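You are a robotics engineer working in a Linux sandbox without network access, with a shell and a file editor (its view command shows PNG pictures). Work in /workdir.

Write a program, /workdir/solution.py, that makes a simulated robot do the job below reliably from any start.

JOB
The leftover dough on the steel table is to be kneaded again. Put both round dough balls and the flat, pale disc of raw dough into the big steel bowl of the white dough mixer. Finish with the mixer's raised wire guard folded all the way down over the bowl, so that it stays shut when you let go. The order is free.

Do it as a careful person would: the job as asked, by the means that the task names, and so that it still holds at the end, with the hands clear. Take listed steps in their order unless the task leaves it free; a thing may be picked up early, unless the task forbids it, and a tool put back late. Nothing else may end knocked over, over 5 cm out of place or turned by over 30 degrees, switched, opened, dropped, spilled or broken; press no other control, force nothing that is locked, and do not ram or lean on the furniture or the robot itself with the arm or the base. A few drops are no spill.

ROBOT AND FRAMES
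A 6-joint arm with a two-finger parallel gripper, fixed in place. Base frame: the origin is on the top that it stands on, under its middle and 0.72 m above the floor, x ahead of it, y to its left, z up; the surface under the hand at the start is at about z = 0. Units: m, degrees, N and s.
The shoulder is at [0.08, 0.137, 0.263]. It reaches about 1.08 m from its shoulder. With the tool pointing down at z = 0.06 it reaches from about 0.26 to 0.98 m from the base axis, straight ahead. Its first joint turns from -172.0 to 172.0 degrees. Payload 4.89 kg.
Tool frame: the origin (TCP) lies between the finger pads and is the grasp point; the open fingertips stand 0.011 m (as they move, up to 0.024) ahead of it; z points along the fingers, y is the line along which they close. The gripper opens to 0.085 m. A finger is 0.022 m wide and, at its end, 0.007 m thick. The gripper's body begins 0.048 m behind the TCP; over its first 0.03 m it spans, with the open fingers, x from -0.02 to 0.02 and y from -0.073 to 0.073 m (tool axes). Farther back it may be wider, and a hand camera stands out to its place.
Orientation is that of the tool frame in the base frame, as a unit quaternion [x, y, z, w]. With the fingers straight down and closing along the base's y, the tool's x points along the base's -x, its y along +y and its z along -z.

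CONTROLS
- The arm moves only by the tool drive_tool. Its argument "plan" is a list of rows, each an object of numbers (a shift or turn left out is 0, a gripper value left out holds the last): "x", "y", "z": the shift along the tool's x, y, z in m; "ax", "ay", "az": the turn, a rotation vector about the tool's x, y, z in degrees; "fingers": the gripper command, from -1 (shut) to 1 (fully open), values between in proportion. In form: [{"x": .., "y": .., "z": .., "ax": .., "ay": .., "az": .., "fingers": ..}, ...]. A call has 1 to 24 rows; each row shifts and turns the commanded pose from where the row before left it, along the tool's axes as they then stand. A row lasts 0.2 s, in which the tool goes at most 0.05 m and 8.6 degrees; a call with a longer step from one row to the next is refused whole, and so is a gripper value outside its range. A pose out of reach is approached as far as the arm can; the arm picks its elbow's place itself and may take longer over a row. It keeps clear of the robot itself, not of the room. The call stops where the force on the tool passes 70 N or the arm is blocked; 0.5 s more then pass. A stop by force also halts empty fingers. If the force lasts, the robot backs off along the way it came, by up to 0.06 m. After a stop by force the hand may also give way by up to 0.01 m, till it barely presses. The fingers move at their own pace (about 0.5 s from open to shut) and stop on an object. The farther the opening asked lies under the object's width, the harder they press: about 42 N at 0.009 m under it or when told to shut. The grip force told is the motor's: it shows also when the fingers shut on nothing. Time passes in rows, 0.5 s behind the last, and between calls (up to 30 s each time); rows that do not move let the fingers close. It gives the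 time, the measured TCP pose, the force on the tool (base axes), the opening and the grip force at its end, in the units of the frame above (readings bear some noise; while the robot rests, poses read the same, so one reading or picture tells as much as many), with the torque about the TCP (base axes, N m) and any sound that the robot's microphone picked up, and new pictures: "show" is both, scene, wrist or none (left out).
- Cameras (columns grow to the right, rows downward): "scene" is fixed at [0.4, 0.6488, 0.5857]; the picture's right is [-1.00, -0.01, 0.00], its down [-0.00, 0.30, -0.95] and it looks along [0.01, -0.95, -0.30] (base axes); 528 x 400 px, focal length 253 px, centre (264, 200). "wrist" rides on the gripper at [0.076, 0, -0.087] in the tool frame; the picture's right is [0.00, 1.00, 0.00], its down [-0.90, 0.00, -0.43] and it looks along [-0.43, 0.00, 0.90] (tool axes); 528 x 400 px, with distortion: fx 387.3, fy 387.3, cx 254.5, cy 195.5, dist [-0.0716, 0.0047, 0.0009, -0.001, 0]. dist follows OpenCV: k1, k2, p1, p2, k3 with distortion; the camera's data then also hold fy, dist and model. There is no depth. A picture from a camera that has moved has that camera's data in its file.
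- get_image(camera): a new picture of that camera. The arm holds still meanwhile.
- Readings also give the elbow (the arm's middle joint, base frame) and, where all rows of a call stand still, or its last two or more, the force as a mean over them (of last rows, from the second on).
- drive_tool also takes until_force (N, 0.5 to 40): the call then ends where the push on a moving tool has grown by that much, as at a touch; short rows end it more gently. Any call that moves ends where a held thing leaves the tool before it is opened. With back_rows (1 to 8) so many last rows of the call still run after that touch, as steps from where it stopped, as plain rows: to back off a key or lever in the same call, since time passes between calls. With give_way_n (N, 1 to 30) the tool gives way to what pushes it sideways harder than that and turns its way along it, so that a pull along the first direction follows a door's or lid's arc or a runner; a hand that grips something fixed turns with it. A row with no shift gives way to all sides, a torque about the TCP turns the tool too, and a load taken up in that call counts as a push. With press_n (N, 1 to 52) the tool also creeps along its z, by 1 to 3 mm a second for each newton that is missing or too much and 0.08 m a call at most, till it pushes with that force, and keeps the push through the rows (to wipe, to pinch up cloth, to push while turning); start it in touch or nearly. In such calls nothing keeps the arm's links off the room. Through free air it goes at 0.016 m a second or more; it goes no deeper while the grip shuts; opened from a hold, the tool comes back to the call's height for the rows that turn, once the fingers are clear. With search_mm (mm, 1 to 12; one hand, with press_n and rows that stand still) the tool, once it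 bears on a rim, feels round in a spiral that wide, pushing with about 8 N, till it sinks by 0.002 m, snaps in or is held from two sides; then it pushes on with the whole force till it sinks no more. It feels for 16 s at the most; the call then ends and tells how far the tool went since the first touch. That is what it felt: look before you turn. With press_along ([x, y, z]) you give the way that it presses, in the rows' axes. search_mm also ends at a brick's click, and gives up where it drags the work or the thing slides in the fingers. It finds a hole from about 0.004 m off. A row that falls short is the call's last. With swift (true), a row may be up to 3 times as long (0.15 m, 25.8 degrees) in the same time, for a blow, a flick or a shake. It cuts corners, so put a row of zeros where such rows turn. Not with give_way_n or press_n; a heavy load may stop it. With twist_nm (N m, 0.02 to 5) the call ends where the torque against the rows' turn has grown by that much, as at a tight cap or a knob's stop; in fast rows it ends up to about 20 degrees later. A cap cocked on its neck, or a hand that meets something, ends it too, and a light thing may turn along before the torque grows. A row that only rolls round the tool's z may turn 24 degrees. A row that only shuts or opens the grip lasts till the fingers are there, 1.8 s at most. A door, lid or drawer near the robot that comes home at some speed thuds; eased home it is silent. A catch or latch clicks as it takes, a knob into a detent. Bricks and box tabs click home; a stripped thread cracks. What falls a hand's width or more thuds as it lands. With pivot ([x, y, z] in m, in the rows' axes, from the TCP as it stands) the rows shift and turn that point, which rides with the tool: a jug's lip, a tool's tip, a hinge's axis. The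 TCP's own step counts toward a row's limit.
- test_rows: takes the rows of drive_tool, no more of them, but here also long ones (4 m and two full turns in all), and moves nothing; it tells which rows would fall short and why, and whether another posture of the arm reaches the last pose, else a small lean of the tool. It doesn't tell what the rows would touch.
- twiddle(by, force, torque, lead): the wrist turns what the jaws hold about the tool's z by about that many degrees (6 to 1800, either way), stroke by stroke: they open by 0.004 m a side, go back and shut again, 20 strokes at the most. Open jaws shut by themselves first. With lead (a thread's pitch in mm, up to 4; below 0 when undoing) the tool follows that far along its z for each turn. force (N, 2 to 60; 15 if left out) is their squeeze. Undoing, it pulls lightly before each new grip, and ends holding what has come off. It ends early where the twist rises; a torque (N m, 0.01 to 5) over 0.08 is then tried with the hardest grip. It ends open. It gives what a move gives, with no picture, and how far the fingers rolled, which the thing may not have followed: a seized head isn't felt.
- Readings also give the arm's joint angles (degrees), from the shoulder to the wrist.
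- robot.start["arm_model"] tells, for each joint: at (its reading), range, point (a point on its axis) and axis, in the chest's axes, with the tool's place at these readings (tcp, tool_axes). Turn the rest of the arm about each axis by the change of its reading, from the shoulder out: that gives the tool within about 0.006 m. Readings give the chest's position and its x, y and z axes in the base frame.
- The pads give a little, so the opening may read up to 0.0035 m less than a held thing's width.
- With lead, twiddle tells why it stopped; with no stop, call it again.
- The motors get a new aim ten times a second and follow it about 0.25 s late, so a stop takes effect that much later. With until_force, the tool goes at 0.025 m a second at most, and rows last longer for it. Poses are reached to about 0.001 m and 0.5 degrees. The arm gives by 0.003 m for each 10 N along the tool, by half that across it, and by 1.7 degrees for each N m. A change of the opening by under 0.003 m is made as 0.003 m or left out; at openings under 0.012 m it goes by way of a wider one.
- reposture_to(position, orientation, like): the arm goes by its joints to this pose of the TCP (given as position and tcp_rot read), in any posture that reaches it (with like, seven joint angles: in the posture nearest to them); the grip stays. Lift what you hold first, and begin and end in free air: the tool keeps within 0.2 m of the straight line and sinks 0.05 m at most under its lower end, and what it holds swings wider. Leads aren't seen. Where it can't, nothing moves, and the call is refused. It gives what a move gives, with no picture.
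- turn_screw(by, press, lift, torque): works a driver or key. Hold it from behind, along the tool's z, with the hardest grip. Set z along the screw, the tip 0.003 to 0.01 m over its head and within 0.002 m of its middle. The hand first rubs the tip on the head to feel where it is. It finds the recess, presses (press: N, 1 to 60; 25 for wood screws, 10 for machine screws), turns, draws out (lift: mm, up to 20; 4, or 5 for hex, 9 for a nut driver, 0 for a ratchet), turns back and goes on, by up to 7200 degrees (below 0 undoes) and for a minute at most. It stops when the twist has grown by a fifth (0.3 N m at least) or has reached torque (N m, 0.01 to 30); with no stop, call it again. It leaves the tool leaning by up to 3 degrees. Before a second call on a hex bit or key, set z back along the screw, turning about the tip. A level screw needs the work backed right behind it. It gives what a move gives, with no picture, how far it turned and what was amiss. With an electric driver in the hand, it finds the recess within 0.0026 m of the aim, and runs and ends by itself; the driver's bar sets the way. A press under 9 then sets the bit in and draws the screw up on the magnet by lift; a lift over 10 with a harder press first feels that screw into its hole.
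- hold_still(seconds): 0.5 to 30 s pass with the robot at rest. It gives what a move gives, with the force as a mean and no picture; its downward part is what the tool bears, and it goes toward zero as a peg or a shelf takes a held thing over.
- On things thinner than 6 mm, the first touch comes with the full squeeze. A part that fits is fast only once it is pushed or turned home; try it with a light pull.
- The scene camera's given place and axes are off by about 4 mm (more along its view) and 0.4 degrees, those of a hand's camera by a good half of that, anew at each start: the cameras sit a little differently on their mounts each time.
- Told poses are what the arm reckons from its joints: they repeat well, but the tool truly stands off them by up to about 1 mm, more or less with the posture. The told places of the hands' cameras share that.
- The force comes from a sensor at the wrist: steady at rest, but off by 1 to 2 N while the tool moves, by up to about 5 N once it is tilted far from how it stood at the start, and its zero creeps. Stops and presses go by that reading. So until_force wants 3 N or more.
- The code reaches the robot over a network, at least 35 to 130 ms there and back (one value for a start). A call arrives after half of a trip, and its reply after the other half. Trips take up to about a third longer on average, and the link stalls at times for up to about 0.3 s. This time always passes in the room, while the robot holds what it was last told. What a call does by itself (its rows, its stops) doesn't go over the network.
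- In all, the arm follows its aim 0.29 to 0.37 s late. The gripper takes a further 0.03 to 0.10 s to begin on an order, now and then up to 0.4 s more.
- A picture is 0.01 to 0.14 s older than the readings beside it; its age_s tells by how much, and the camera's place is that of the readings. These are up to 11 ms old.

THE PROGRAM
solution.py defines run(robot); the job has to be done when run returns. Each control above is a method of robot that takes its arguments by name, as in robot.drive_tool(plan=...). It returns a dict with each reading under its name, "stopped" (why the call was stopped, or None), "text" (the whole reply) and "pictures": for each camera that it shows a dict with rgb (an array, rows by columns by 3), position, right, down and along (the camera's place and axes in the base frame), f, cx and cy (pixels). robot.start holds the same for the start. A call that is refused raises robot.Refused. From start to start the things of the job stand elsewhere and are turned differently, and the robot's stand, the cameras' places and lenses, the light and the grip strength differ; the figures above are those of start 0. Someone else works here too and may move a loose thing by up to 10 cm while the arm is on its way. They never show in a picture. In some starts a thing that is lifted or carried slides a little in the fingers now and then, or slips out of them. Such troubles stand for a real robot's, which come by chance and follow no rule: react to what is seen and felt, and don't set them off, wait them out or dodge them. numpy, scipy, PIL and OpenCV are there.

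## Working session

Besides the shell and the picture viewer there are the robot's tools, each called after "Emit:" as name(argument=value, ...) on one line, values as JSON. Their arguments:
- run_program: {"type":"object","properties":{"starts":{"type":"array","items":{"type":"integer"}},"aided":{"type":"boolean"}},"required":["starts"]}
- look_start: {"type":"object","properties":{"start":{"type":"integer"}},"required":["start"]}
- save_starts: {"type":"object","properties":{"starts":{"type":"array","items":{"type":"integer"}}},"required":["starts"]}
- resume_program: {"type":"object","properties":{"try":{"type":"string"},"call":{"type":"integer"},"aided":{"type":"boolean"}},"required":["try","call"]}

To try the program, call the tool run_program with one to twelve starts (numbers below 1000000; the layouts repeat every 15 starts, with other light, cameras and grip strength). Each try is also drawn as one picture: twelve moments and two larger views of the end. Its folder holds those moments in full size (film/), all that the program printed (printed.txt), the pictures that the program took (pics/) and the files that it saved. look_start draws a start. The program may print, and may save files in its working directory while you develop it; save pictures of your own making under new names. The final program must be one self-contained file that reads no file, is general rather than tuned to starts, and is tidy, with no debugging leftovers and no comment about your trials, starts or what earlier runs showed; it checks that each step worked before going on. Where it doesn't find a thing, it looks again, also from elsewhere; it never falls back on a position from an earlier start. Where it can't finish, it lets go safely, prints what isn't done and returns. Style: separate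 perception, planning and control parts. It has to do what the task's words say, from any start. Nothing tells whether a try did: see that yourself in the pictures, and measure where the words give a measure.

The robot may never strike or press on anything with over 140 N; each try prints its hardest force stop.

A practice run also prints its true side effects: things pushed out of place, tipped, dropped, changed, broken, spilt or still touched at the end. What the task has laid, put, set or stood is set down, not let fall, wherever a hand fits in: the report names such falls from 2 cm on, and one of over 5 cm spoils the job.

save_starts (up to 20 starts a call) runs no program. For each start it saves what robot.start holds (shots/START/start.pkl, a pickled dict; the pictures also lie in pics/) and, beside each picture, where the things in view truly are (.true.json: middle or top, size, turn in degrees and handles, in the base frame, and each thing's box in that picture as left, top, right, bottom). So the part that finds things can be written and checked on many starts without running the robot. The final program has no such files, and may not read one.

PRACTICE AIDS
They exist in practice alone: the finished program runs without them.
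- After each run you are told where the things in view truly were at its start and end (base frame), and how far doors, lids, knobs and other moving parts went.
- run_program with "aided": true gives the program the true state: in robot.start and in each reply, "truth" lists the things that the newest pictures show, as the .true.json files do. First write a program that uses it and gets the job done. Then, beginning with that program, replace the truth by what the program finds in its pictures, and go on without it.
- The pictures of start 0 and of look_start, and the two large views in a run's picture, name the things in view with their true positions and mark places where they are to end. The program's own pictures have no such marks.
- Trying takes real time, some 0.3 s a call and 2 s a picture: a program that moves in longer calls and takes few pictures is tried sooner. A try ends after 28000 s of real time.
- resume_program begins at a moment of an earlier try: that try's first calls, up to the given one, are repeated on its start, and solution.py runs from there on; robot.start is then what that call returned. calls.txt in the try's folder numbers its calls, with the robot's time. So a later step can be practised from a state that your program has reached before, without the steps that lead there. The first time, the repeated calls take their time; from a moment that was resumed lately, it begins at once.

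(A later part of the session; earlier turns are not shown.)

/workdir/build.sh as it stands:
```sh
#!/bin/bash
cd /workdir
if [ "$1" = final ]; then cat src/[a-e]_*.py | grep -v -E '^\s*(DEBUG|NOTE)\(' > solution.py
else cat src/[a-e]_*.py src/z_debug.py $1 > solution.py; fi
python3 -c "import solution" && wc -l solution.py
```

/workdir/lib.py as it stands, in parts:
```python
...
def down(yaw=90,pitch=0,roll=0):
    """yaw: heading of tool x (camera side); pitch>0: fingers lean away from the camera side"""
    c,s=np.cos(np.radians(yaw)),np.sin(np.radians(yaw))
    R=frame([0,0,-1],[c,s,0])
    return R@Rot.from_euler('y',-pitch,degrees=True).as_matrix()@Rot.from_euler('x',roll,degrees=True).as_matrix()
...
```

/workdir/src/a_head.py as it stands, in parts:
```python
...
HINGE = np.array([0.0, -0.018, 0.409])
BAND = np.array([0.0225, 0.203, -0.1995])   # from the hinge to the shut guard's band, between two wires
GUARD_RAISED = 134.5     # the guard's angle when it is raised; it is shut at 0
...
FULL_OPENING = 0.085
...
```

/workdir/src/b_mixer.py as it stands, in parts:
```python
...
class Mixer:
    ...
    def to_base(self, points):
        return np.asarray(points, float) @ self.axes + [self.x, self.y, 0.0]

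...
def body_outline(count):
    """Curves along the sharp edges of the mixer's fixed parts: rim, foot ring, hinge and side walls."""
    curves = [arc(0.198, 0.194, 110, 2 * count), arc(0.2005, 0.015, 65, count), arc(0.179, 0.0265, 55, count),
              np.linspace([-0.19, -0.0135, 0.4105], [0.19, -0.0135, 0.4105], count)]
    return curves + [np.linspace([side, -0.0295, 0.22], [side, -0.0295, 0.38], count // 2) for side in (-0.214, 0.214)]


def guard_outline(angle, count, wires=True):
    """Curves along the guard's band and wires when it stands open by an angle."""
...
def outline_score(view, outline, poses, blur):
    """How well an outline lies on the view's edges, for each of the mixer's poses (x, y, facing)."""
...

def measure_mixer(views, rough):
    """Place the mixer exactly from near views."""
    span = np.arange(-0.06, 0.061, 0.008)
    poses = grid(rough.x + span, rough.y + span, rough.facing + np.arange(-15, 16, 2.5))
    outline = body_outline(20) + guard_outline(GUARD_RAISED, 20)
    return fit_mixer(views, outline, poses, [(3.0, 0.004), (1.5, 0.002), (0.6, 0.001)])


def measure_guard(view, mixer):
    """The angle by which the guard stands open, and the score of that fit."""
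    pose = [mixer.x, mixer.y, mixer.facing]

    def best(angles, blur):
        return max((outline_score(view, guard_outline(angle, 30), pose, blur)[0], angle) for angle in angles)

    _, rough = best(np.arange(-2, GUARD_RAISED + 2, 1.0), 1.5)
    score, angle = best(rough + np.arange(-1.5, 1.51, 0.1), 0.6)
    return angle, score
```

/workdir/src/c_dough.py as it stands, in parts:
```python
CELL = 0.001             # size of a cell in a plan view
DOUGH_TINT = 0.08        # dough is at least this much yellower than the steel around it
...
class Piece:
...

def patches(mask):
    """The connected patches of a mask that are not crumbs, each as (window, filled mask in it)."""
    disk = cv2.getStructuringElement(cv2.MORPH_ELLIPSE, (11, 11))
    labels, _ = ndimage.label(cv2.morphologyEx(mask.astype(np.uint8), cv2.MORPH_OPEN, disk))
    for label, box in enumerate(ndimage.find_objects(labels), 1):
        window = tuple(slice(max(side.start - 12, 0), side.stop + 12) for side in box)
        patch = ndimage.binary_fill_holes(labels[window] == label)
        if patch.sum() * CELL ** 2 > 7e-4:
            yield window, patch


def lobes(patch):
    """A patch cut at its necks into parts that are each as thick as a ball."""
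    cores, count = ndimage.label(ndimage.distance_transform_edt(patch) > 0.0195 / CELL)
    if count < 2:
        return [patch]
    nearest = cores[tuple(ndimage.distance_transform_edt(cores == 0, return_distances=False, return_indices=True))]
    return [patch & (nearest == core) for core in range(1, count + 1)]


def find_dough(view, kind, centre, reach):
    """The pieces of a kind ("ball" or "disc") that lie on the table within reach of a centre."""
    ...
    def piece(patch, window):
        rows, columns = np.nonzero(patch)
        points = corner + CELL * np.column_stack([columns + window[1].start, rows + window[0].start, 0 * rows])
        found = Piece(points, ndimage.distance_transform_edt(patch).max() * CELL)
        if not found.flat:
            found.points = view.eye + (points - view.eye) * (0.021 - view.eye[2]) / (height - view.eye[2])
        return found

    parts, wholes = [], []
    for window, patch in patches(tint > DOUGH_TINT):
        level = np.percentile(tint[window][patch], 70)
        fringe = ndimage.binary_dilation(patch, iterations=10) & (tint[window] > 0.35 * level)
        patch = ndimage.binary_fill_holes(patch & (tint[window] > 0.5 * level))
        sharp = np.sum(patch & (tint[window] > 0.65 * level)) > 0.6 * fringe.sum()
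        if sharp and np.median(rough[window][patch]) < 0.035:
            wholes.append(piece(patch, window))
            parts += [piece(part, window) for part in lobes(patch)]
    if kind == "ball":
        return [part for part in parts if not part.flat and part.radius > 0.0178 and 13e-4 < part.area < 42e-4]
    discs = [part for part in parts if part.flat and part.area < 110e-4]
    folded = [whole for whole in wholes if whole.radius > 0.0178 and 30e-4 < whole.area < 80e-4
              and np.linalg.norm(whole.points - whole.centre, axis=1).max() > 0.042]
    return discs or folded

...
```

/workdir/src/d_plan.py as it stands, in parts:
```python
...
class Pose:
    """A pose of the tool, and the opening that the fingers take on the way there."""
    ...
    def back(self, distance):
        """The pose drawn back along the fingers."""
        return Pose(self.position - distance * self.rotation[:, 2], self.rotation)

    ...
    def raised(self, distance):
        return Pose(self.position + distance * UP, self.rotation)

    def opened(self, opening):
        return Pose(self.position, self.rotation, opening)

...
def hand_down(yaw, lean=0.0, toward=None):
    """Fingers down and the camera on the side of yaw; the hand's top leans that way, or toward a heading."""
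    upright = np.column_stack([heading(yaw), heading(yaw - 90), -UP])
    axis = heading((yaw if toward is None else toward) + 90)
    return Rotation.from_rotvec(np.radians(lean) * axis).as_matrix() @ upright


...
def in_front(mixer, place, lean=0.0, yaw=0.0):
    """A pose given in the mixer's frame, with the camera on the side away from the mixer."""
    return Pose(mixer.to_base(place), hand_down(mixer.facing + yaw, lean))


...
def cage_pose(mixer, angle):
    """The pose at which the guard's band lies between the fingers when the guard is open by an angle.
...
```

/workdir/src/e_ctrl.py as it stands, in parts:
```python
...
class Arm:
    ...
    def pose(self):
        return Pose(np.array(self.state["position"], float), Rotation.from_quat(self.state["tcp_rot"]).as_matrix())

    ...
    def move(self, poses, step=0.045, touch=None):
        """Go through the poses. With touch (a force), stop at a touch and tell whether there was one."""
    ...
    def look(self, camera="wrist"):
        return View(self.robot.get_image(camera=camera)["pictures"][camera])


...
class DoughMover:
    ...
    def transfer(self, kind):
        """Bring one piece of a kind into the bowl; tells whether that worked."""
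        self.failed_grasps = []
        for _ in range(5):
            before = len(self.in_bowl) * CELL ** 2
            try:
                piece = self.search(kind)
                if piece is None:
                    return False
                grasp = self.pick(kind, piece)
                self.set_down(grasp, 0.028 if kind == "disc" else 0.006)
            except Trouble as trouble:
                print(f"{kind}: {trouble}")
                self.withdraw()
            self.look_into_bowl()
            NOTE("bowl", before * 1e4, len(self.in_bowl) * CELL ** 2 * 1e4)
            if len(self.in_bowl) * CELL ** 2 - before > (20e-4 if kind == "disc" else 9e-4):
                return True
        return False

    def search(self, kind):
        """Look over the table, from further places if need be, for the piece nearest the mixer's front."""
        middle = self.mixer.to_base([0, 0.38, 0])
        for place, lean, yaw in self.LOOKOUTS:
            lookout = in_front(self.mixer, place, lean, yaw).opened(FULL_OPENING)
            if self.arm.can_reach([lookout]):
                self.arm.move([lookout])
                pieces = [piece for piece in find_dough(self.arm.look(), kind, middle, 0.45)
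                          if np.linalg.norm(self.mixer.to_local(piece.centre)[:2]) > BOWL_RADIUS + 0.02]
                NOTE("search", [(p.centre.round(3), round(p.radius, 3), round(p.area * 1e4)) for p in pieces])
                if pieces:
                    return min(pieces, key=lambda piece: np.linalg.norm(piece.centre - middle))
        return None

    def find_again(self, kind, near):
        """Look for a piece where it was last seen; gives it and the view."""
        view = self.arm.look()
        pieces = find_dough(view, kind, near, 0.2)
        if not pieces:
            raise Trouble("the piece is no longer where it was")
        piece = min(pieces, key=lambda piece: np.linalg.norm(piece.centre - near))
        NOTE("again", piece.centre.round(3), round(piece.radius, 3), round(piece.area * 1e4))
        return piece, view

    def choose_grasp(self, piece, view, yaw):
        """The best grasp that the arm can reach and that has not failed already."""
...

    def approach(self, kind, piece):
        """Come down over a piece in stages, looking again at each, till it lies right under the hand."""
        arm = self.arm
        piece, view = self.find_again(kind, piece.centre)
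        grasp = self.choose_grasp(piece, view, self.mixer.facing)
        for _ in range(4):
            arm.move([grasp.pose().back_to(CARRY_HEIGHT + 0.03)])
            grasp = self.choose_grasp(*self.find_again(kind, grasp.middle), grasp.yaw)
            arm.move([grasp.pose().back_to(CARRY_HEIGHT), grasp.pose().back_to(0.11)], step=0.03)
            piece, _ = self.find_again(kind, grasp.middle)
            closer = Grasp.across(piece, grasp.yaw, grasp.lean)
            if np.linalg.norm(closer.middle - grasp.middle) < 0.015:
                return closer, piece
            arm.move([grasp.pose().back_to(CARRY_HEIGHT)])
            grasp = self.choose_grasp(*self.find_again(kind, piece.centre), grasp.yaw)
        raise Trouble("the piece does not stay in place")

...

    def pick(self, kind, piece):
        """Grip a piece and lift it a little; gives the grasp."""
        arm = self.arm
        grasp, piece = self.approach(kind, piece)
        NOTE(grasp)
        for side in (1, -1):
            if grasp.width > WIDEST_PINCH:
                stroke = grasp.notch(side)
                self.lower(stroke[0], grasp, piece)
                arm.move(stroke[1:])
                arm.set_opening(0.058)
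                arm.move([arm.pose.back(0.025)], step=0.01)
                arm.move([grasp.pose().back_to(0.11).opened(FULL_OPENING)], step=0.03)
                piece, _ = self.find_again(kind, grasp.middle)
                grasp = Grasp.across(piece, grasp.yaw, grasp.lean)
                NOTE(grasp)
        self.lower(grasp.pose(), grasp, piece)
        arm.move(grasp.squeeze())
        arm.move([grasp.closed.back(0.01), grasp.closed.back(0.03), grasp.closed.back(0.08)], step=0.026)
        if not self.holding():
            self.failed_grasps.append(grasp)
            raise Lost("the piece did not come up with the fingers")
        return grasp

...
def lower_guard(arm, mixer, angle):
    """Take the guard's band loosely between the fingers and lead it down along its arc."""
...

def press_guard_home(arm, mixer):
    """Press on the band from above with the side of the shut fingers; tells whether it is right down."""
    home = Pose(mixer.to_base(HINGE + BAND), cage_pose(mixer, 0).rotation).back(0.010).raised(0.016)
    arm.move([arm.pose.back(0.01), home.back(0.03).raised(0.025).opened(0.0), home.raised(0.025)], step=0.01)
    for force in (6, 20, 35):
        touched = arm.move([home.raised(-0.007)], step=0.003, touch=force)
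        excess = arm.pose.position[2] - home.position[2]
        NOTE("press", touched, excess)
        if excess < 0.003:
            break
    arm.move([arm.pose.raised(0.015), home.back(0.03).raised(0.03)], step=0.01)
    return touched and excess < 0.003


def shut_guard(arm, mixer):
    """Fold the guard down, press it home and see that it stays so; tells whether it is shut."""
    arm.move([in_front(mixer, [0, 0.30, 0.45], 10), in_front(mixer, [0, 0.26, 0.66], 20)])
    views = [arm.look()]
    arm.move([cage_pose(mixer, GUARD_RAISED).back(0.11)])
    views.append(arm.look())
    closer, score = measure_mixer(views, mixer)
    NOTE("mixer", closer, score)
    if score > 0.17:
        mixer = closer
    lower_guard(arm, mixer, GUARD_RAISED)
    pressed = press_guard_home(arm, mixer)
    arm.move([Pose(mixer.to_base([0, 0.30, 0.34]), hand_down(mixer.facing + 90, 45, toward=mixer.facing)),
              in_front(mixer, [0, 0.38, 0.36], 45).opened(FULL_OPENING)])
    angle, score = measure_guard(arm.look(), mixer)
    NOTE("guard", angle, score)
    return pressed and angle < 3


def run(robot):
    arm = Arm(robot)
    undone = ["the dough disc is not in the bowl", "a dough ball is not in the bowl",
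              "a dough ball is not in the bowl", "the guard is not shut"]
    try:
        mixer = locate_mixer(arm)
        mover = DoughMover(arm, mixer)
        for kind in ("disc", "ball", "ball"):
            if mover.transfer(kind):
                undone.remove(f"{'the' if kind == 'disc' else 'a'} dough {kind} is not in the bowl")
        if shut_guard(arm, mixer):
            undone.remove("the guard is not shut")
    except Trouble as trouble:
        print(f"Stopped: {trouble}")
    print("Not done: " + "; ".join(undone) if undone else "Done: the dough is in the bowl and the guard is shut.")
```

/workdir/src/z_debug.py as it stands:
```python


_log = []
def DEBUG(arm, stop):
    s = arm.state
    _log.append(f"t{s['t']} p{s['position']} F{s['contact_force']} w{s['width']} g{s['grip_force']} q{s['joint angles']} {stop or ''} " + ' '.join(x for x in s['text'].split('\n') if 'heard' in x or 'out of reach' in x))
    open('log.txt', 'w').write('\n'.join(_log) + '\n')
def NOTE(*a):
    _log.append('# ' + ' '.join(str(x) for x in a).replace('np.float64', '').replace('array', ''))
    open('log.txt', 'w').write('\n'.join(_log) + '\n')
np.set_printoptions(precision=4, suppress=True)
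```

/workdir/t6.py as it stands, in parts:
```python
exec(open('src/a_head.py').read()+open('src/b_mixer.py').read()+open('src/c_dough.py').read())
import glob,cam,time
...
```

```bash
cd /workdir; python3 - <<'E'
s=open('src/c_dough.py').read()
a=s.index('def patches(mask)');b=s.index('def lobes')
s=s[:a]+'''def dough_patches(tint):
    """The dough-coloured patches of a plan view that are not crumbs, each as (window, mask in it, crispness).
    A patch ends where its colour has faded by half; stains and reflections fade slowly, so they are not crisp."""
    disk = cv2.getStructuringElement(cv2.MORPH_ELLIPSE, (11, 11))
    labels, _ = ndimage.label(cv2.morphologyEx((tint > DOUGH_TINT).astype(np.uint8), cv2.MORPH_OPEN, disk))
    for label, box in enumerate(ndimage.find_objects(labels), 1):
        window = tuple(slice(max(side.start - 12, 0), side.stop + 12) for side in box)
        patch = labels[window] == label
        share = tint[window] / np.percentile(tint[window][patch], 70)
        fringe = ndimage.binary_dilation(patch, iterations=10) & (share > 0.35)
        patch = ndimage.binary_fill_holes(patch & (share > 0.55))
        if patch.sum() * CELL ** 2 > 7e-4:
            yield window, patch, np.sum(patch & (share > 0.65)) / fringe.sum()


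'''+s[b:]
a=s.index('    for window, patch in patches(tint > DOUGH_TINT):\n        level');b=s.index('            wholes.append')
s=s[:a]+'''    for window, patch, crispness in dough_patches(tint):
        if crispness > 0.72 and np.median(rough[window][patch]) < 0.04:
'''+s[b:]
s=s.replace("    for window, patch in patches(tint > DOUGH_TINT):\n        covered","    for window, patch, _ in dough_patches(tint):\n        covered")
s=s.replace("(0.021 - view.eye[2])","(0.025 - view.eye[2])")
open('src/c_dough.py','w').write(s)

s=open('src/b_mixer.py').read()
s=s.replace("def measure_mixer(views, rough):","def measure_mixer(views, rough, guard_angle=GUARD_RAISED):").replace("outline = body_outline(20) + guard_outline(GUARD_RAISED, 20)","outline = body_outline(20) + guard_outline(guard_angle, 20)")
s=s.replace("def measure_guard(view, mixer):","def measure_guard(views, mixer):").replace("        return max((outline_score(view, guard_outline(angle, 30), pose, blur)[0], angle) for angle in angles)","""        return max((np.mean([outline_score(view, guard_outline(angle, 30), pose, blur) for view in views]), angle)
                   for angle in angles)""")
open('src/b_mixer.py','w').write(s)

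s=open('src/e_ctrl.py').read()
s=s.replace("""                piece = self.search(kind)
                if piece is None:
                    return False
                grasp = self.pick(kind, piece)""","""                sighting = self.search(kind)
                if sighting is None:
                    return False
                grasp = self.pick(kind, *sighting)""")
s=s.replace("""                pieces = [piece for piece in find_dough(self.arm.look(), kind, middle, 0.45)""","""                view = self.arm.look()
                pieces = [piece for piece in find_dough(view, kind, middle, 0.45)""")
s=s.replace("return min(pieces, key=lambda piece: np.linalg.norm(piece.centre - middle))","return min(pieces, key=lambda piece: np.linalg.norm(piece.centre - middle)), view")
s=s.replace("def approach(self, kind, piece):","def approach(self, kind, piece, view):").replace("        piece, view = self.find_again(kind, piece.centre)\n        grasp = self.choose_grasp(piece, view, self.mixer.facing)","        grasp = self.choose_grasp(piece, view, self.mixer.facing)")
s=s.replace("def pick(self, kind, piece):","def pick(self, kind, piece, view):").replace("self.approach(kind, piece)","self.approach(kind, piece, view)")
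a=s.index('def press_guard_home');b=s.index('def run(robot)')
s=s[:a]+'''def press_guard_home(arm, mixer):
    """Press on the band from above with the side of the shut fingers; tells whether it is right down."""
    home = Pose(mixer.to_base(HINGE + BAND), cage_pose(mixer, 0).rotation).back(0.010).raised(0.0195)
    arm.move([arm.pose.back(0.01), home.back(0.03).raised(0.02).opened(0.0), home.raised(0.02)], step=0.01)
    for force in (6, 20, 35):
        arm.move([home.raised(-0.008)], step=0.003, touch=force)
        excess = arm.pose.position[2] - home.position[2]
        NOTE("press", excess)
        if excess < 0.003:
            break
    arm.move([arm.pose.raised(0.015), home.back(0.03).raised(0.03)], step=0.01)
    return excess < 0.003


def sight_guard(arm, mixer, raised):
    """Bring the hand before the guard's band; gives the mixer, placed anew from there, and the guard's angle."""
    views = []
    for place, lean in (([0, 0.38, 0.52], 40), ([0, 0.26, 0.66], 20)):
        arm.move([in_front(mixer, place, lean).opened(FULL_OPENING)])
        views.append(arm.look())
    angle = GUARD_RAISED if raised else np.clip(measure_guard(views, mixer)[0], 0, GUARD_RAISED)
    if angle < 110:
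        arm.move([Pose(mixer.to_base([0, 0.38, 0.52]), cage_pose(mixer, angle).rotation)])
    arm.move([cage_pose(mixer, angle).back(0.11)])
    closer, score = measure_mixer([views[-1], arm.look()], mixer, angle)
    NOTE("mixer", closer, score, angle)
    return (closer if score > 0.17 and np.hypot(closer.x - mixer.x, closer.y - mixer.y) < 0.015 else mixer), angle


def shut_guard(arm, mixer):
    """Fold the guard down, press it home and see that it stays so; tells whether it is shut."""
    for attempt in range(3):
        try:
            mixer, angle = sight_guard(arm, mixer, raised=attempt == 0)
            if angle > 6:
                lower_guard(arm, mixer, angle)
            pressed = press_guard_home(arm, mixer)
        except Trouble as trouble:
            print(f"guard: {trouble}")
            arm.move([arm.pose.back(0.05)], step=0.01)
            pressed = False
        height = max(arm.pose.position[2], 0.34)
        arm.move([Pose(mixer.to_base([0, 0.34, height]), hand_down(mixer.facing + 90, 45, toward=mixer.facing)),
                  in_front(mixer, [0, 0.38, 0.36], 45).opened(FULL_OPENING)])
        angle, score = measure_guard([arm.look()], mixer)
        NOTE("guard", angle, score)
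        if pressed and angle < 4 and score > 0.2:
            return True
    return False


'''+s[b:]
open('src/e_ctrl.py','w').write(s)
E
./build.sh
```

```text
879 solution.py
```

Emit:
run_program(starts=[101,102,103,104,105,106,107,108,109,110,111,112])

```text
start 101: the program ran to its end; ended at 160 s after 101 calls; force stops 0; side effects: none; picture: runs/016_start101/film.png
truly, at the start (base frame, m): masa ball middle [0.326, -0.352, 0.022]; masa ball middle [0.359, -0.192, 0.02]; raw arepa middle [0.17, -0.319, 0.007]; mixer guard middle [0.237, -0.702, 0.518], turned to 134.5 degrees (shut 0.0, open 134.0)
truly, at the end (base frame, m): mixer guard middle [0.237, -0.667, 0.315], turned to -0.0 degrees (shut 0.0, open 134.0); head lock lever middle [0.496, -0.476, 0.227], turned to 0.0 degrees (shut 0.0, open 90.0); feed tray middle [0.631, -0.397, 0.383], turned -90.0 degrees; grinder pusher middle [0.631, -0.496, 0.481], turned -90.0 degrees
truly, parts that move: mixer guard turns from 0 (shut) to 134 (open) degrees: 134.5 at the start, -0 to 134.5 on the way, -0 at the end; head lock lever turns from 0 (shut) to 90 (open) degrees: 0 at the start, 0 to 0 on the way, 0 at the end; grinder stop button slides from 0 (shut) to 4 (open) mm: -0 at the start, -0 to -0 on the way, -0 at the end; grinder start button slides from 0 (shut) to 4 (open) mm: -0 at the start, -0 to -0 on the way, -0 at the end; mixer bowl turns from 0 (shut) to 360 (open) degrees: 0 at the start, 0 to 0 on the way, 0 at the end; dough spiral turns from 0 (shut) to 360 (open) degrees: 0 at the start, 0 to 0 on the way, 0 at the end; mixer bowl turns from 0 (shut) to 360 (open) degrees: 0 at the start, 0 to 0 on the way, -0 at the end
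Done: the dough is in the bowl and the guard is shut.

start 102: the program ran to its end; ended at 146 s after 98 calls; force stops 0; side effects: none; picture: runs/016_start102/film.png
truly, at the start (base frame, m): masa ball middle [0.326, -0.402, 0.022]; masa ball middle [0.359, -0.242, 0.02]; raw arepa middle [0.17, -0.369, 0.007]; mixer guard middle [0.237, -0.752, 0.518], turned to 134.5 degrees (shut 0.0, open 134.0)
truly, at the end (base frame, m): mixer guard middle [0.237, -0.717, 0.315], turned to -0.0 degrees (shut 0.0, open 134.0); head lock lever middle [0.496, -0.526, 0.227], turned to 0.0 degrees (shut 0.0, open 90.0); feed tray middle [0.631, -0.447, 0.383], turned -90.0 degrees; grinder pusher middle [0.631, -0.546, 0.481], turned -90.0 degrees
truly, parts that move: mixer guard turns from 0 (shut) to 134 (open) degrees: 134.5 at the start, -0 to 134.5 on the way, -0 at the end; head lock lever turns from 0 (shut) to 90 (open) degrees: 0 at the start, 0 to 0 on the way, 0 at the end; grinder stop button slides from 0 (shut) to 4 (open) mm: -0 at the start, -0 to -0 on the way, -0 at the end; grinder start button slides from 0 (shut) to 4 (open) mm: -0 at the start, -0 to -0 on the way, -0 at the end; mixer bowl turns from 0 (shut) to 360 (open) degrees: 0 at the start, 0 to 0 on the way, 0 at the end; dough spiral turns from 0 (shut) to 360 (open) degrees: 0 at the start, 0 to 0 on the way, 0 at the end; mixer bowl turns from 0 (shut) to 360 (open) degrees: 0 at the start, 0 to 0 on the way, 0 at the end
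disc: the piece slipped out of the fingers
Done: the dough is in the bowl and the guard is shut.

start 103: the program ran to its end; ended at 156 s after 101 calls; force stops 0; side effects: none; picture: runs/016_start103/film.png
truly, at the start (base frame, m): masa ball middle [0.326, -0.402, 0.022]; masa ball middle [0.359, -0.242, 0.02]; raw arepa middle [0.17, -0.369, 0.007]; mixer guard middle [0.237, -0.752, 0.518], turned to 134.5 degrees (shut 0.0, open 134.0)
truly, at the end (base frame, m): mixer guard middle [0.237, -0.717, 0.315], turned to -0.0 degrees (shut 0.0, open 134.0); head lock lever middle [0.496, -0.526, 0.227], turned to 0.0 degrees (shut 0.0, open 90.0); feed tray middle [0.631, -0.447, 0.383], turned -90.0 degrees; grinder pusher middle [0.631, -0.546, 0.481], turned -90.0 degrees
truly, parts that move: mixer guard turns from 0 (shut) to 134 (open) degrees: 134.5 at the start, -0 to 134.5 on the way, -0 at the end; head lock lever turns from 0 (shut) to 90 (open) degrees: 0 at the start, 0 to 0 on the way, 0 at the end; grinder stop button slides from 0 (shut) to 4 (open) mm: -0 at the start, -0 to -0 on the way, -0 at the end; grinder start button slides from 0 (shut) to 4 (open) mm: -0 at the start, -0 to -0 on the way, -0 at the end; mixer bowl turns from 0 (shut) to 360 (open) degrees: 0 at the start, 0 to 0 on the way, 0 at the end; kitchen scale tare button slides from 0 (shut) to 2 (open) mm: -0 at the start, -0 to -0 on the way, -0 at the end; dough spiral turns from 0 (shut) to 360 (open) degrees: 0 at the start, 0 to 0 on the way, 0 at the end; mixer bowl turns from 0 (shut) to 360 (open) degrees: 0 at the start, 0 to 0 on the way, -0 at the end
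Done: the dough is in the bowl and the guard is shut.

start 104: the program ran to its end; ended at 159 s after 102 calls; force stops 0; side effects: none; picture: runs/016_start104/film.png
truly, at the start (base frame, m): masa ball middle [0.326, -0.352, 0.022]; mixer bowl top [0.24, -0.709, 0.036], turned -90.0 degrees; masa ball middle [0.359, -0.192, 0.02]; raw arepa middle [0.17, -0.32, 0.007]; mixer guard middle [0.236, -0.702, 0.518], turned to 134.5 degrees (shut 0.0, open 134.0)
truly, at the end (base frame, m): mixer guard middle [0.236, -0.667, 0.315], turned to -0.0 degrees (shut 0.0, open 134.0); head lock lever middle [0.496, -0.476, 0.227], turned to 0.0 degrees (shut 0.0, open 90.0); feed tray middle [0.631, -0.397, 0.383], turned -90.0 degrees; grinder pusher middle [0.631, -0.496, 0.481], turned -90.0 degrees
truly, parts that move: mixer guard turns from 0 (shut) to 134 (open) degrees: 134.5 at the start, -0 to 134.5 on the way, -0 at the end; grinder stop button slides from 0 (shut) to 4 (open) mm: -0 at the start, -0 to -0 on the way, -0 at the end; grinder start button slides from 0 (shut) to 4 (open) mm: -0 at the start, -0 to -0 on the way, -0 at the end; head lock lever turns from 0 (shut) to 90 (open) degrees: 0 at the start, 0 to 0 on the way, 0 at the end; kitchen scale tare button slides from 0 (shut) to 2 (open) mm: -0 at the start, -0 to -0 on the way, -0 at the end; mixer bowl turns from 0 (shut) to 360 (open) degrees: 0 at the start, 0 to 0 on the way, 0 at the end; dough spiral turns from 0 (shut) to 360 (open) degrees: 0 at the start, 0 to 0 on the way, 0 at the end; mixer bowl turns from 0 (shut) to 360 (open) degrees: 0 at the start, 0 to 0 on the way, -0 at the end
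Done: the dough is in the bowl and the guard is shut.

start 105: the program ran to its end; ended at 149 s after 101 calls; force stops 0; side effects: none; picture: runs/016_start105/film.png
truly, at the start (base frame, m): masa ball middle [0.326, -0.402, 0.022]; masa ball middle [0.359, -0.242, 0.02]; raw arepa middle [0.17, -0.369, 0.007]; mixer guard middle [0.237, -0.752, 0.518], turned to 134.5 degrees (shut 0.0, open 134.0)
truly, at the end (base frame, m): mixer guard middle [0.237, -0.717, 0.315], turned to -0.0 degrees (shut 0.0, open 134.0); head lock lever middle [0.496, -0.526, 0.227], turned to 0.0 degrees (shut 0.0, open 90.0); feed tray middle [0.631, -0.447, 0.383], turned -90.0 degrees; grinder pusher middle [0.631, -0.546, 0.481], turned -90.0 degrees
truly, parts that move: mixer guard turns from 0 (shut) to 134 (open) degrees: 134.5 at the start, -0 to 134.5 on the way, -0 at the end; head lock lever turns from 0 (shut) to 90 (open) degrees: 0 at the start, 0 to 0 on the way, 0 at the end; grinder stop button slides from 0 (shut) to 4 (open) mm: -0 at the start, -0 to -0 on the way, -0 at the end; grinder start button slides from 0 (shut) to 4 (open) mm: -0 at the start, -0 to -0 on the way, -0 at the end; mixer bowl turns from 0 (shut) to 360 (open) degrees: 0 at the start, 0 to 0 on the way, 0 at the end; kitchen scale tare button slides from 0 (shut) to 2 (open) mm: -0 at the start, -0 to -0 on the way, -0 at the end; dough spiral turns from 0 (shut) to 360 (open) degrees: 0 at the start, 0 to 0 on the way, 0 at the end; mixer bowl turns from 0 (shut) to 360 (open) degrees: 0 at the start, 0 to 0 on the way, 0 at the end
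Done: the dough is in the bowl and the guard is shut.

start 106: the program ran to its end; ended at 176 s after 119 calls; force stops 0; side effects: none; picture: runs/016_start106/film.png
truly, at the start (base frame, m): masa ball middle [0.326, -0.402, 0.022]; masa ball middle [0.359, -0.242, 0.02]; raw arepa middle [0.17, -0.369, 0.007]; mixer guard middle [0.237, -0.752, 0.518], turned to 134.5 degrees (shut 0.0, open 134.0)
truly, at the end (base frame, m): mixer guard middle [0.237, -0.717, 0.315], turned to -0.0 degrees (shut 0.0, open 134.0); head lock lever middle [0.496, -0.526, 0.227], turned to 0.0 degrees (shut 0.0, open 90.0); feed tray middle [0.631, -0.447, 0.383], turned -90.0 degrees; grinder pusher middle [0.631, -0.546, 0.481], turned -90.0 degrees
truly, parts that move: mixer guard turns from 0 (shut) to 134 (open) degrees: 134.5 at the start, -0 to 134.5 on the way, -0 at the end; head lock lever turns from 0 (shut) to 90 (open) degrees: 0 at the start, 0 to 0 on the way, 0 at the end; grinder stop button slides from 0 (shut) to 4 (open) mm: -0 at the start, -0 to -0 on the way, -0 at the end; grinder start button slides from 0 (shut) to 4 (open) mm: -0 at the start, -0 to -0 on the way, -0 at the end; mixer bowl turns from 0 (shut) to 360 (open) degrees: 0 at the start, 0 to 0 on the way, 0 at the end; dough spiral turns from 0 (shut) to 360 (open) degrees: 0 at the start, 0 to 0 on the way, 0 at the end; mixer bowl turns from 0 (shut) to 360 (open) degrees: 0 at the start, 0 to 0 on the way, 0 at the end
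ball: the piece slipped out of the fingers
Done: the dough is in the bowl and the guard is shut.

start 107: the program ran to its end; ended at 156 s after 101 calls; force stops 0; side effects: none; picture: runs/016_start107/film.png
truly, at the start (base frame, m): masa ball middle [0.326, -0.402, 0.022]; masa ball middle [0.359, -0.242, 0.02]; raw arepa middle [0.17, -0.369, 0.007]; mixer guard middle [0.237, -0.752, 0.518], turned to 134.5 degrees (shut 0.0, open 134.0)
truly, at the end (base frame, m): mixer guard middle [0.237, -0.717, 0.315], turned to -0.0 degrees (shut 0.0, open 134.0); head lock lever middle [0.496, -0.526, 0.227], turned to 0.0 degrees (shut 0.0, open 90.0); feed tray middle [0.631, -0.447, 0.383], turned -90.0 degrees; grinder pusher middle [0.631, -0.546, 0.481], turned -90.0 degrees
truly, parts that move: mixer guard turns from 0 (shut) to 134 (open) degrees: 134.5 at the start, -0 to 134.5 on the way, -0 at the end; head lock lever turns from 0 (shut) to 90 (open) degrees: 0 at the start, 0 to 0 on the way, 0 at the end; grinder stop button slides from 0 (shut) to 4 (open) mm: -0 at the start, -0 to -0 on the way, -0 at the end; grinder start button slides from 0 (shut) to 4 (open) mm: -0 at the start, -0 to -0 on the way, -0 at the end; kitchen scale tare button slides from 0 (shut) to 2 (open) mm: -0 at the start, -0 to -0 on the way, -0 at the end; mixer bowl turns from 0 (shut) to 360 (open) degrees: 0 at the start, 0 to 0 on the way, 0 at the end; dough spiral turns from 0 (shut) to 360 (open) degrees: 0 at the start, 0 to 0 on the way, 0 at the end; mixer bowl turns from 0 (shut) to 360 (open) degrees: 0 at the start, 0 to 0 on the way, -0 at the end
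Done: the dough is in the bowl and the guard is shut.

start 108: the program ran to its end; ended at 153 s after 101 calls; force stops 0; side effects: none; picture: runs/016_start108/film.png
truly, at the start (base frame, m): masa ball middle [0.326, -0.402, 0.022]; masa ball middle [0.359, -0.242, 0.02]; raw arepa middle [0.17, -0.369, 0.007]; mixer guard middle [0.237, -0.752, 0.518], turned to 134.5 degrees (shut 0.0, open 134.0)
truly, at the end (base frame, m): mixer guard middle [0.237, -0.717, 0.315], turned to -0.0 degrees (shut 0.0, open 134.0); head lock lever middle [0.496, -0.526, 0.227], turned to 0.0 degrees (shut 0.0, open 90.0); feed tray middle [0.631, -0.447, 0.383], turned -90.0 degrees; grinder pusher middle [0.631, -0.546, 0.481], turned -90.0 degrees
truly, parts that move: mixer guard turns from 0 (shut) to 134 (open) degrees: 134.5 at the start, -0 to 134.5 on the way, -0 at the end; head lock lever turns from 0 (shut) to 90 (open) degrees: 0 at the start, 0 to 0 on the way, 0 at the end; grinder stop button slides from 0 (shut) to 4 (open) mm: -0 at the start, -0 to -0 on the way, -0 at the end; grinder start button slides from 0 (shut) to 4 (open) mm: -0 at the start, -0 to -0 on the way, -0 at the end; mixer bowl turns from 0 (shut) to 360 (open) degrees: 0 at the start, 0 to 0 on the way, 0 at the end; dough spiral turns from 0 (shut) to 360 (open) degrees: 0 at the start, 0 to 0 on the way, 0 at the end; mixer bowl turns from 0 (shut) to 360 (open) degrees: 0 at the start, 0 to 0 on the way, 0 at the end
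Done: the dough is in the bowl and the guard is shut.

start 109: the program ran to its end; ended at 149 s after 101 calls; force stops 0; side effects: none; picture: runs/016_start109/film.png
truly, at the start (base frame, m): masa ball middle [0.326, -0.352, 0.022]; masa ball middle [0.359, -0.192, 0.02]; raw arepa middle [0.17, -0.319, 0.007]; mixer guard middle [0.237, -0.702, 0.518], turned to 134.5 degrees (shut 0.0, open 134.0)
truly, at the end (base frame, m): mixer guard middle [0.237, -0.667, 0.315], turned to -0.0 degrees (shut 0.0, open 134.0); head lock lever middle [0.496, -0.476, 0.227], turned to 0.0 degrees (shut 0.0, open 90.0); feed tray middle [0.631, -0.397, 0.383], turned -90.0 degrees; grinder pusher middle [0.631, -0.496, 0.481], turned -90.0 degrees
truly, parts that move: mixer guard turns from 0 (shut) to 134 (open) degrees: 134.5 at the start, -0 to 134.5 on the way, -0 at the end; head lock lever turns from 0 (shut) to 90 (open) degrees: 0 at the start, 0 to 0 on the way, 0 at the end; grinder stop button slides from 0 (shut) to 4 (open) mm: -0 at the start, -0 to -0 on the way, -0 at the end; grinder start button slides from 0 (shut) to 4 (open) mm: -0 at the start, -0 to -0 on the way, -0 at the end; mixer bowl turns from 0 (shut) to 360 (open) degrees: 0 at the start, 0 to 0 on the way, 0 at the end; dough spiral turns from 0 (shut) to 360 (open) degrees: 0 at the start, 0 to 0 on the way, 0 at the end; mixer bowl turns from 0 (shut) to 360 (open) degrees: 0 at the start, 0 to 0 on the way, -0 at the end
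Done: the dough is in the bowl and the guard is shut.

start 110: the program ran to its end; ended at 156 s after 98 calls; force stops 0; side effects: none; picture: runs/016_start110/film.png
truly, at the start (base frame, m): masa ball middle [0.326, -0.402, 0.022]; masa ball middle [0.359, -0.242, 0.02]; raw arepa middle [0.17, -0.369, 0.007]; mixer guard middle [0.237, -0.752, 0.518], turned to 134.5 degrees (shut 0.0, open 134.0)
truly, at the end (base frame, m): mixer guard middle [0.237, -0.717, 0.315], turned to -0.0 degrees (shut 0.0, open 134.0); head lock lever middle [0.496, -0.526, 0.227], turned to 0.0 degrees (shut 0.0, open 90.0); feed tray middle [0.631, -0.447, 0.383], turned -90.0 degrees; grinder pusher middle [0.631, -0.546, 0.481], turned -90.0 degrees
truly, parts that move: mixer guard turns from 0 (shut) to 134 (open) degrees: 134.5 at the start, -0 to 134.5 on the way, -0 at the end; head lock lever turns from 0 (shut) to 90 (open) degrees: 0 at the start, 0 to 0 on the way, 0 at the end; grinder stop button slides from 0 (shut) to 4 (open) mm: -0 at the start, -0 to -0 on the way, -0 at the end; grinder start button slides from 0 (shut) to 4 (open) mm: -0 at the start, -0 to -0 on the way, -0 at the end; mixer bowl turns from 0 (shut) to 360 (open) degrees: 0 at the start, 0 to 0 on the way, 0 at the end; kitchen scale tare button slides from 0 (shut) to 2 (open) mm: -0 at the start, -0 to -0 on the way, -0 at the end; dough spiral turns from 0 (shut) to 360 (open) degrees: 0 at the start, 0 to 0 on the way, 0 at the end; mixer bowl turns from 0 (shut) to 360 (open) degrees: 0 at the start, 0 to 0 on the way, -0 at the end
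disc: the piece slipped out of the fingers
Done: the dough is in the bowl and the guard is shut.

start 111: the program ran to its end; ended at 152 s after 101 calls; force stops 0; side effects: none; picture: runs/016_start111/film.png
truly, at the start (base frame, m): masa ball middle [0.326, -0.402, 0.022]; mixer bowl top [0.24, -0.759, 0.036], turned -90.0 degrees; masa ball middle [0.359, -0.242, 0.02]; raw arepa middle [0.17, -0.369, 0.007]; mixer guard middle [0.237, -0.752, 0.518], turned to 134.5 degrees (shut 0.0, open 134.0)
truly, at the end (base frame, m): mixer guard middle [0.237, -0.717, 0.315], turned to -0.0 degrees (shut 0.0, open 134.0); head lock lever middle [0.496, -0.526, 0.227], turned to 0.0 degrees (shut 0.0, open 90.0); feed tray middle [0.631, -0.447, 0.383], turned -90.0 degrees; grinder pusher middle [0.631, -0.546, 0.481], turned -90.0 degrees
truly, parts that move: mixer guard turns from 0 (shut) to 134 (open) degrees: 134.5 at the start, -0 to 134.5 on the way, -0 at the end; grinder stop button slides from 0 (shut) to 4 (open) mm: -0 at the start, -0 to -0 on the way, -0 at the end; grinder start button slides from 0 (shut) to 4 (open) mm: -0 at the start, -0 to -0 on the way, -0 at the end; head lock lever turns from 0 (shut) to 90 (open) degrees: 0 at the start, 0 to 0 on the way, 0 at the end; mixer bowl turns from 0 (shut) to 360 (open) degrees: 0 at the start, 0 to 0 on the way, 0 at the end; dough spiral turns from 0 (shut) to 360 (open) degrees: 0 at the start, 0 to 0 on the way, 0 at the end; mixer bowl turns from 0 (shut) to 360 (open) degrees: 0 at the start, 0 to 0 on the way, 0 at the end
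Done: the dough is in the bowl and the guard is shut.

start 112: the program ran to its end; ended at 154 s after 101 calls; force stops 0; side effects: none; picture: runs/016_start112/film.png
truly, at the start (base frame, m): masa ball middle [0.326, -0.402, 0.022]; masa ball middle [0.359, -0.242, 0.02]; raw arepa middle [0.17, -0.369, 0.007]; mixer guard middle [0.237, -0.752, 0.518], turned to 134.5 degrees (shut 0.0, open 134.0)
truly, at the end (base frame, m): mixer guard middle [0.237, -0.717, 0.315], turned to -0.0 degrees (shut 0.0, open 134.0); head lock lever middle [0.496, -0.526, 0.227], turned to 0.0 degrees (shut 0.0, open 90.0); feed tray middle [0.631, -0.447, 0.383], turned -90.0 degrees; grinder pusher middle [0.631, -0.546, 0.481], turned -90.0 degrees
truly, parts that move: mixer guard turns from 0 (shut) to 134 (open) degrees: 134.5 at the start, -0 to 134.5 on the way, -0 at the end; head lock lever turns from 0 (shut) to 90 (open) degrees: 0 at the start, 0 to 0 on the way, 0 at the end; grinder stop button slides from 0 (shut) to 4 (open) mm: -0 at the start, -0 to -0 on the way, -0 at the end; grinder start button slides from 0 (shut) to 4 (open) mm: -0 at the start, -0 to -0 on the way, -0 at the end; mixer bowl turns from 0 (shut) to 360 (open) degrees: 0 at the start, 0 to 0 on the way, 0 at the end; dough spiral turns from 0 (shut) to 360 (open) degrees: 0 at the start, 0 to 0 on the way, 0 at the end; mixer bowl turns from 0 (shut) to 360 (open) degrees: 0 at the start, 0 to 0 on the way, -0 at the end
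Done: the dough is in the bowl and the guard is shut.
```

```bash
cd /workdir; for s in 102 110 106; do echo == $s; grep -n -B5 -A6 'left the tool' runs/016_start$s/log.txt | cut -c1-260; done; grep -h 'heard' runs/016_start*/log.txt | cut -c1-200; for s in $(seq 101 112); do echo $s $(grep -E '^# (bowl|press|guard)' runs/016_start$s/log.txt | awk '{printf "%s %.3f %.2f | ", $2,$3,$4}'); done
```

```text
== 102
20-t27.7 p[0.1538, -0.3679, 0.0731] F[0.1, 0.9, 0.3] w0.0853 g0.0 q[-96.4, 13.8, 0.0, 143.1, 156.9, 89.9, -6.6]  
21-t31.0 p[0.154, -0.3677, 0.013] F[0.1, 0.3, 0.1] w0.0853 g0.1 q[-96.4, 26.9, 0.0, 143.9, 170.7, 89.9, -6.6]  
22-t34.5 p[0.154, -0.3683, 0.0251] F[-0.1, 0.0, 0.9] w0.0332 g4.2 q[-96.1, 24.3, 0.0, 143.7, 167.9, 90.4, -6.3]  
23-t36.0 p[0.1543, -0.3688, 0.1054] F[-0.2, 0.9, -0.5] w0.0324 g1.7 q[-96.1, 7.6, 0.0, 141.6, 149.2, 90.3, -6.3]  
24-# place 150.14242693180188 [0.01   0.08   0.0631] [ 0.  0. -1.]
25:t41.6 p[0.2515, -0.6779, 0.0978] F[0.2, 0.4, 0.3] w0.0316 g0.0 q[-85.2, 41.6, 0.0, 86.2, 127.8, 89.9, -55.2] stopped in row 23: the held thing left the tool; the commanded pose is now the measured one 
26-t43.0 p[0.2515, -0.6779, 0.0976] F[0.3, 0.4, 0.2] w0.0853 g0.1 q[-85.2, 41.6, 0.0, 86.3, 127.9, 89.9, -55.2]  
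27-t45.1 p[0.2517, -0.6784, 0.2697] F[0.4, 0.5, -0.4] w0.0853 g0.1 q[-85.2, 30.8, 0.0, 76.5, 107.3, 89.9, -55.2]  
28-t47.5 p[0.2411, -0.5974, 0.3304] F[0.4, 1.3, 0.0] w0.0853 g0.0 q[-85.3, 15.9, 0.0, 90.0, 109.9, 90.5, 4.4]  
29-# bowl 0.0 62.029999999999994
30-t49.8 p[0.2417, -0.3289, 0.4808] F[-0.1, -0.5, -0.1] w0.0853 g0.1 q[-83.6, -7.1, 0.0, 88.7, 61.8, 87.6, 6.0]  
31-# search [(([ 0.325, -0.402,  0.025]), (0.027), 25), (([ 0.358, -0.243,  0.025]), (0.026), 24)]
== 110
20-t28.6 p[0.1517, -0.3683, 0.073] F[0.9, -0.1, 0.4] w0.0852 g0.0 q[-96.8, 13.7, 0.0, 143.0, 156.5, 89.8, -7.2]  
21-t32.1 p[0.1518, -0.369, 0.0131] F[0.1, -0.2, 1.1] w0.0852 g0.1 q[-96.5, 27.0, 0.0, 143.8, 171.0, 90.3, -6.8]  
22-t37.4 p[0.1517, -0.3687, 0.0252] F[0.2, 0.2, 0.9] w0.0336 g2.8 q[-96.8, 24.1, 0.0, 143.8, 167.8, 89.8, -7.2]  
23-t39.0 p[0.1516, -0.3683, 0.1057] F[-0.2, 0.1, -0.9] w0.0331 g2.2 q[-96.5, 7.4, 0.0, 141.9, 149.4, 90.3, -6.9]  
24-# place 150.3356942494079 [0.01   0.08   0.0631] [ 0.  0. -1.]
25:t44.8 p[0.2484, -0.6766, 0.099] F[0.3, 0.0, 0.1] w0.0319 g0.0 q[-85.5, 41.3, 0.0, 86.8, 128.2, 89.9, -55.8] stopped in row 23: the held thing left the tool; the commanded pose is now the measured one 
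26-t46.2 p[0.2484, -0.6766, 0.0989] F[0.3, 0.0, 0.5] w0.0852 g0.1 q[-85.5, 41.3, 0.0, 86.8, 128.3, 89.9, -55.8]  
27-t48.4 p[0.2486, -0.6765, 0.2693] F[1.0, 0.7, 0.2] w0.0852 g0.1 q[-85.5, 30.4, 0.0, 77.2, 107.8, 89.9, -55.8]  
28-t50.8 p[0.237, -0.5971, 0.33] F[0.5, 0.9, -0.7] w0.0852 g0.1 q[-85.7, 15.7, 0.0, 90.3, 110.0, 90.5, 4.2]  
29-# bowl 0.0 62.949999999999996
30-t53.3 p[0.2351, -0.3266, 0.4805] F[0.0, -1.0, 0.9] w0.0852 g0.1 q[-84.3, -7.9, 0.0, 89.4, 61.9, 88.2, 5.0]  
31-# search [(([ 0.325, -0.401,  0.025]), (0.027), 26), (([ 0.358, -0.241,  0.025]), (0.027), 24)]
== 106
56-# again [ 0.36  -0.241  0.025] 0.029 29
57-# Grasp(middle=([ 0.3602, -0.2407,  0.004 ]), width=(0.05488440921835598), yaw=(90.20195387991942), lean=0)
58-t88.9 p[0.3607, -0.2405, 0.075] F[0.0, 0.4, 0.1] w0.0852 g0.1 q[-59.0, 13.9, 0.0, 142.1, 155.9, 90.0, 31.0]  
59-t92.0 p[0.3602, -0.2405, 0.0153] F[0.1, 0.0, 0.3] w0.0852 g0.0 q[-59.3, 26.6, 0.0, 143.3, 170.1, 89.7, 30.4]  
60-t97.0 p[0.3604, -0.2406, 0.0279] F[0.0, 0.0, -0.7] w0.0328 g2.9 q[-58.9, 23.9, 0.0, 143.1, 167.2, 90.2, 30.7]  
61:t98.8 p[0.3603, -0.2405, 0.1073] F[0.0, 0.1, -0.2] w0.0325 g0.1 q[-59.1, 7.7, 0.0, 141.0, 148.7, 90.0, 30.6] stopped in row 4: the held thing left the tool; the commanded pose is now the measured one 
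62-t100.1 p[0.3603, -0.2404, 0.1071] F[-0.3, 0.2, 0.0] w0.0852 g0.0 q[-59.1, 7.7, 0.0, 141.0, 148.7, 90.0, 30.6]  
63-t102.2 p[0.3601, -0.2403, 0.2704] F[-0.4, 0.0, -0.7] w0.0852 g0.1 q[-59.1, -13.0, 0.0, 127.8, 114.9, 90.0, 30.6]  
64-t104.8 p[0.2411, -0.5997, 0.3297] F[-0.2, 0.3, 0.0] w0.0852 g0.1 q[-85.4, 16.3, 0.0, 89.3, 109.3, 90.2, 4.2]  
65-# bowl 90.85 91.32
66-t107.1 p[0.2427, -0.3281, 0.4792] F[0.4, 0.6, -0.1] w0.0852 g0.1 q[-83.3, -7.5, 0.0, 89.2, 62.5, 87.8, 6.2]  
67-# search [(([ 0.36 , -0.243,  0.025]), (0.02), 22)]
t143.0 p[0.2627, -0.4928, 0.2413] F[0.4, -0.7, 0.6] w0.0305 g0.1 q[-76.0, 35.1, 0.0, 140.8, 247.7, 103.5, -85.6]  heard: thud
t132.4 p[0.2681, -0.5434, 0.2405] F[2.2, 0.6, -2.7] w0.0304 g0.0 q[-76.6, 36.2, 0.0, 133.4, 241.1, 103.7, -85.5]  heard: thud
t165.7 p[0.2621, -0.5266, 0.2423] F[0.6, -1.1, 0.7] w0.0304 g0.1 q[-77.8, 36.2, 0.0, 136.5, 245.4, 101.4, -86.2]  heard: thud
t138.9 p[0.2671, -0.5429, 0.241] F[-2.1, -0.7, -0.7] w0.03 g0.0 q[-76.9, 36.2, 0.0, 133.6, 241.5, 103.2, -85.7]  heard: thud
t139.2 p[0.264, -0.5567, 0.2248] F[-0.5, 0.1, -0.8] w0.0303 g0.0 q[-78.2, 40.9, 0.0, 131.4, 246.0, 101.4, -86.5] stopped in row 10: the force on the tool changed by as much as was asked; the commanded
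101 bowl 0.000 61.98 | bowl 61.980 89.69 | bowl 89.690 128.31 | press 0.000 0.00 | guard 1.200 0.69 |
102 bowl 0.000 62.03 | bowl 62.030 88.22 | bowl 88.220 116.38 | press -0.001 0.00 | guard 0.800 0.68 |
103 bowl 0.000 65.02 | bowl 65.020 91.84 | bowl 91.840 128.94 | press -0.001 0.00 | guard 0.100 0.61 |
104 bowl 0.000 64.71 | bowl 64.710 96.81 | bowl 96.810 131.42 | press -0.000 0.00 | guard -1.100 0.62 |
105 bowl 0.000 64.90 | bowl 64.900 92.82 | bowl 92.820 131.39 | press -0.000 0.00 | guard -0.100 0.66 |
106 bowl 0.000 63.88 | bowl 63.880 90.85 | bowl 90.850 91.32 | bowl 91.320 126.87 | press -0.000 0.00 | guard 0.600 0.66 |
107 bowl 0.000 65.62 | bowl 65.620 94.47 | bowl 94.470 135.30 | press -0.000 0.00 | guard 1.000 0.67 |
108 bowl 0.000 63.01 | bowl 63.010 90.34 | bowl 90.340 124.03 | press 0.000 0.00 | guard 1.200 0.68 |
109 bowl 0.000 58.61 | bowl 58.610 85.44 | bowl 85.440 118.65 | press -0.000 0.00 | guard 0.700 0.62 |
110 bowl 0.000 62.95 | bowl 62.950 90.67 | bowl 90.670 121.94 | press 0.000 0.00 | guard 0.800 0.67 |
111 bowl 0.000 63.80 | bowl 63.800 89.82 | bowl 89.820 122.31 | press 0.000 0.00 | guard 0.100 0.68 |
112 bowl 0.000 60.02 | bowl 60.020 85.96 | bowl 85.960 117.69 | press -0.000 0.00 | guard 0.700 0.67 |
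```

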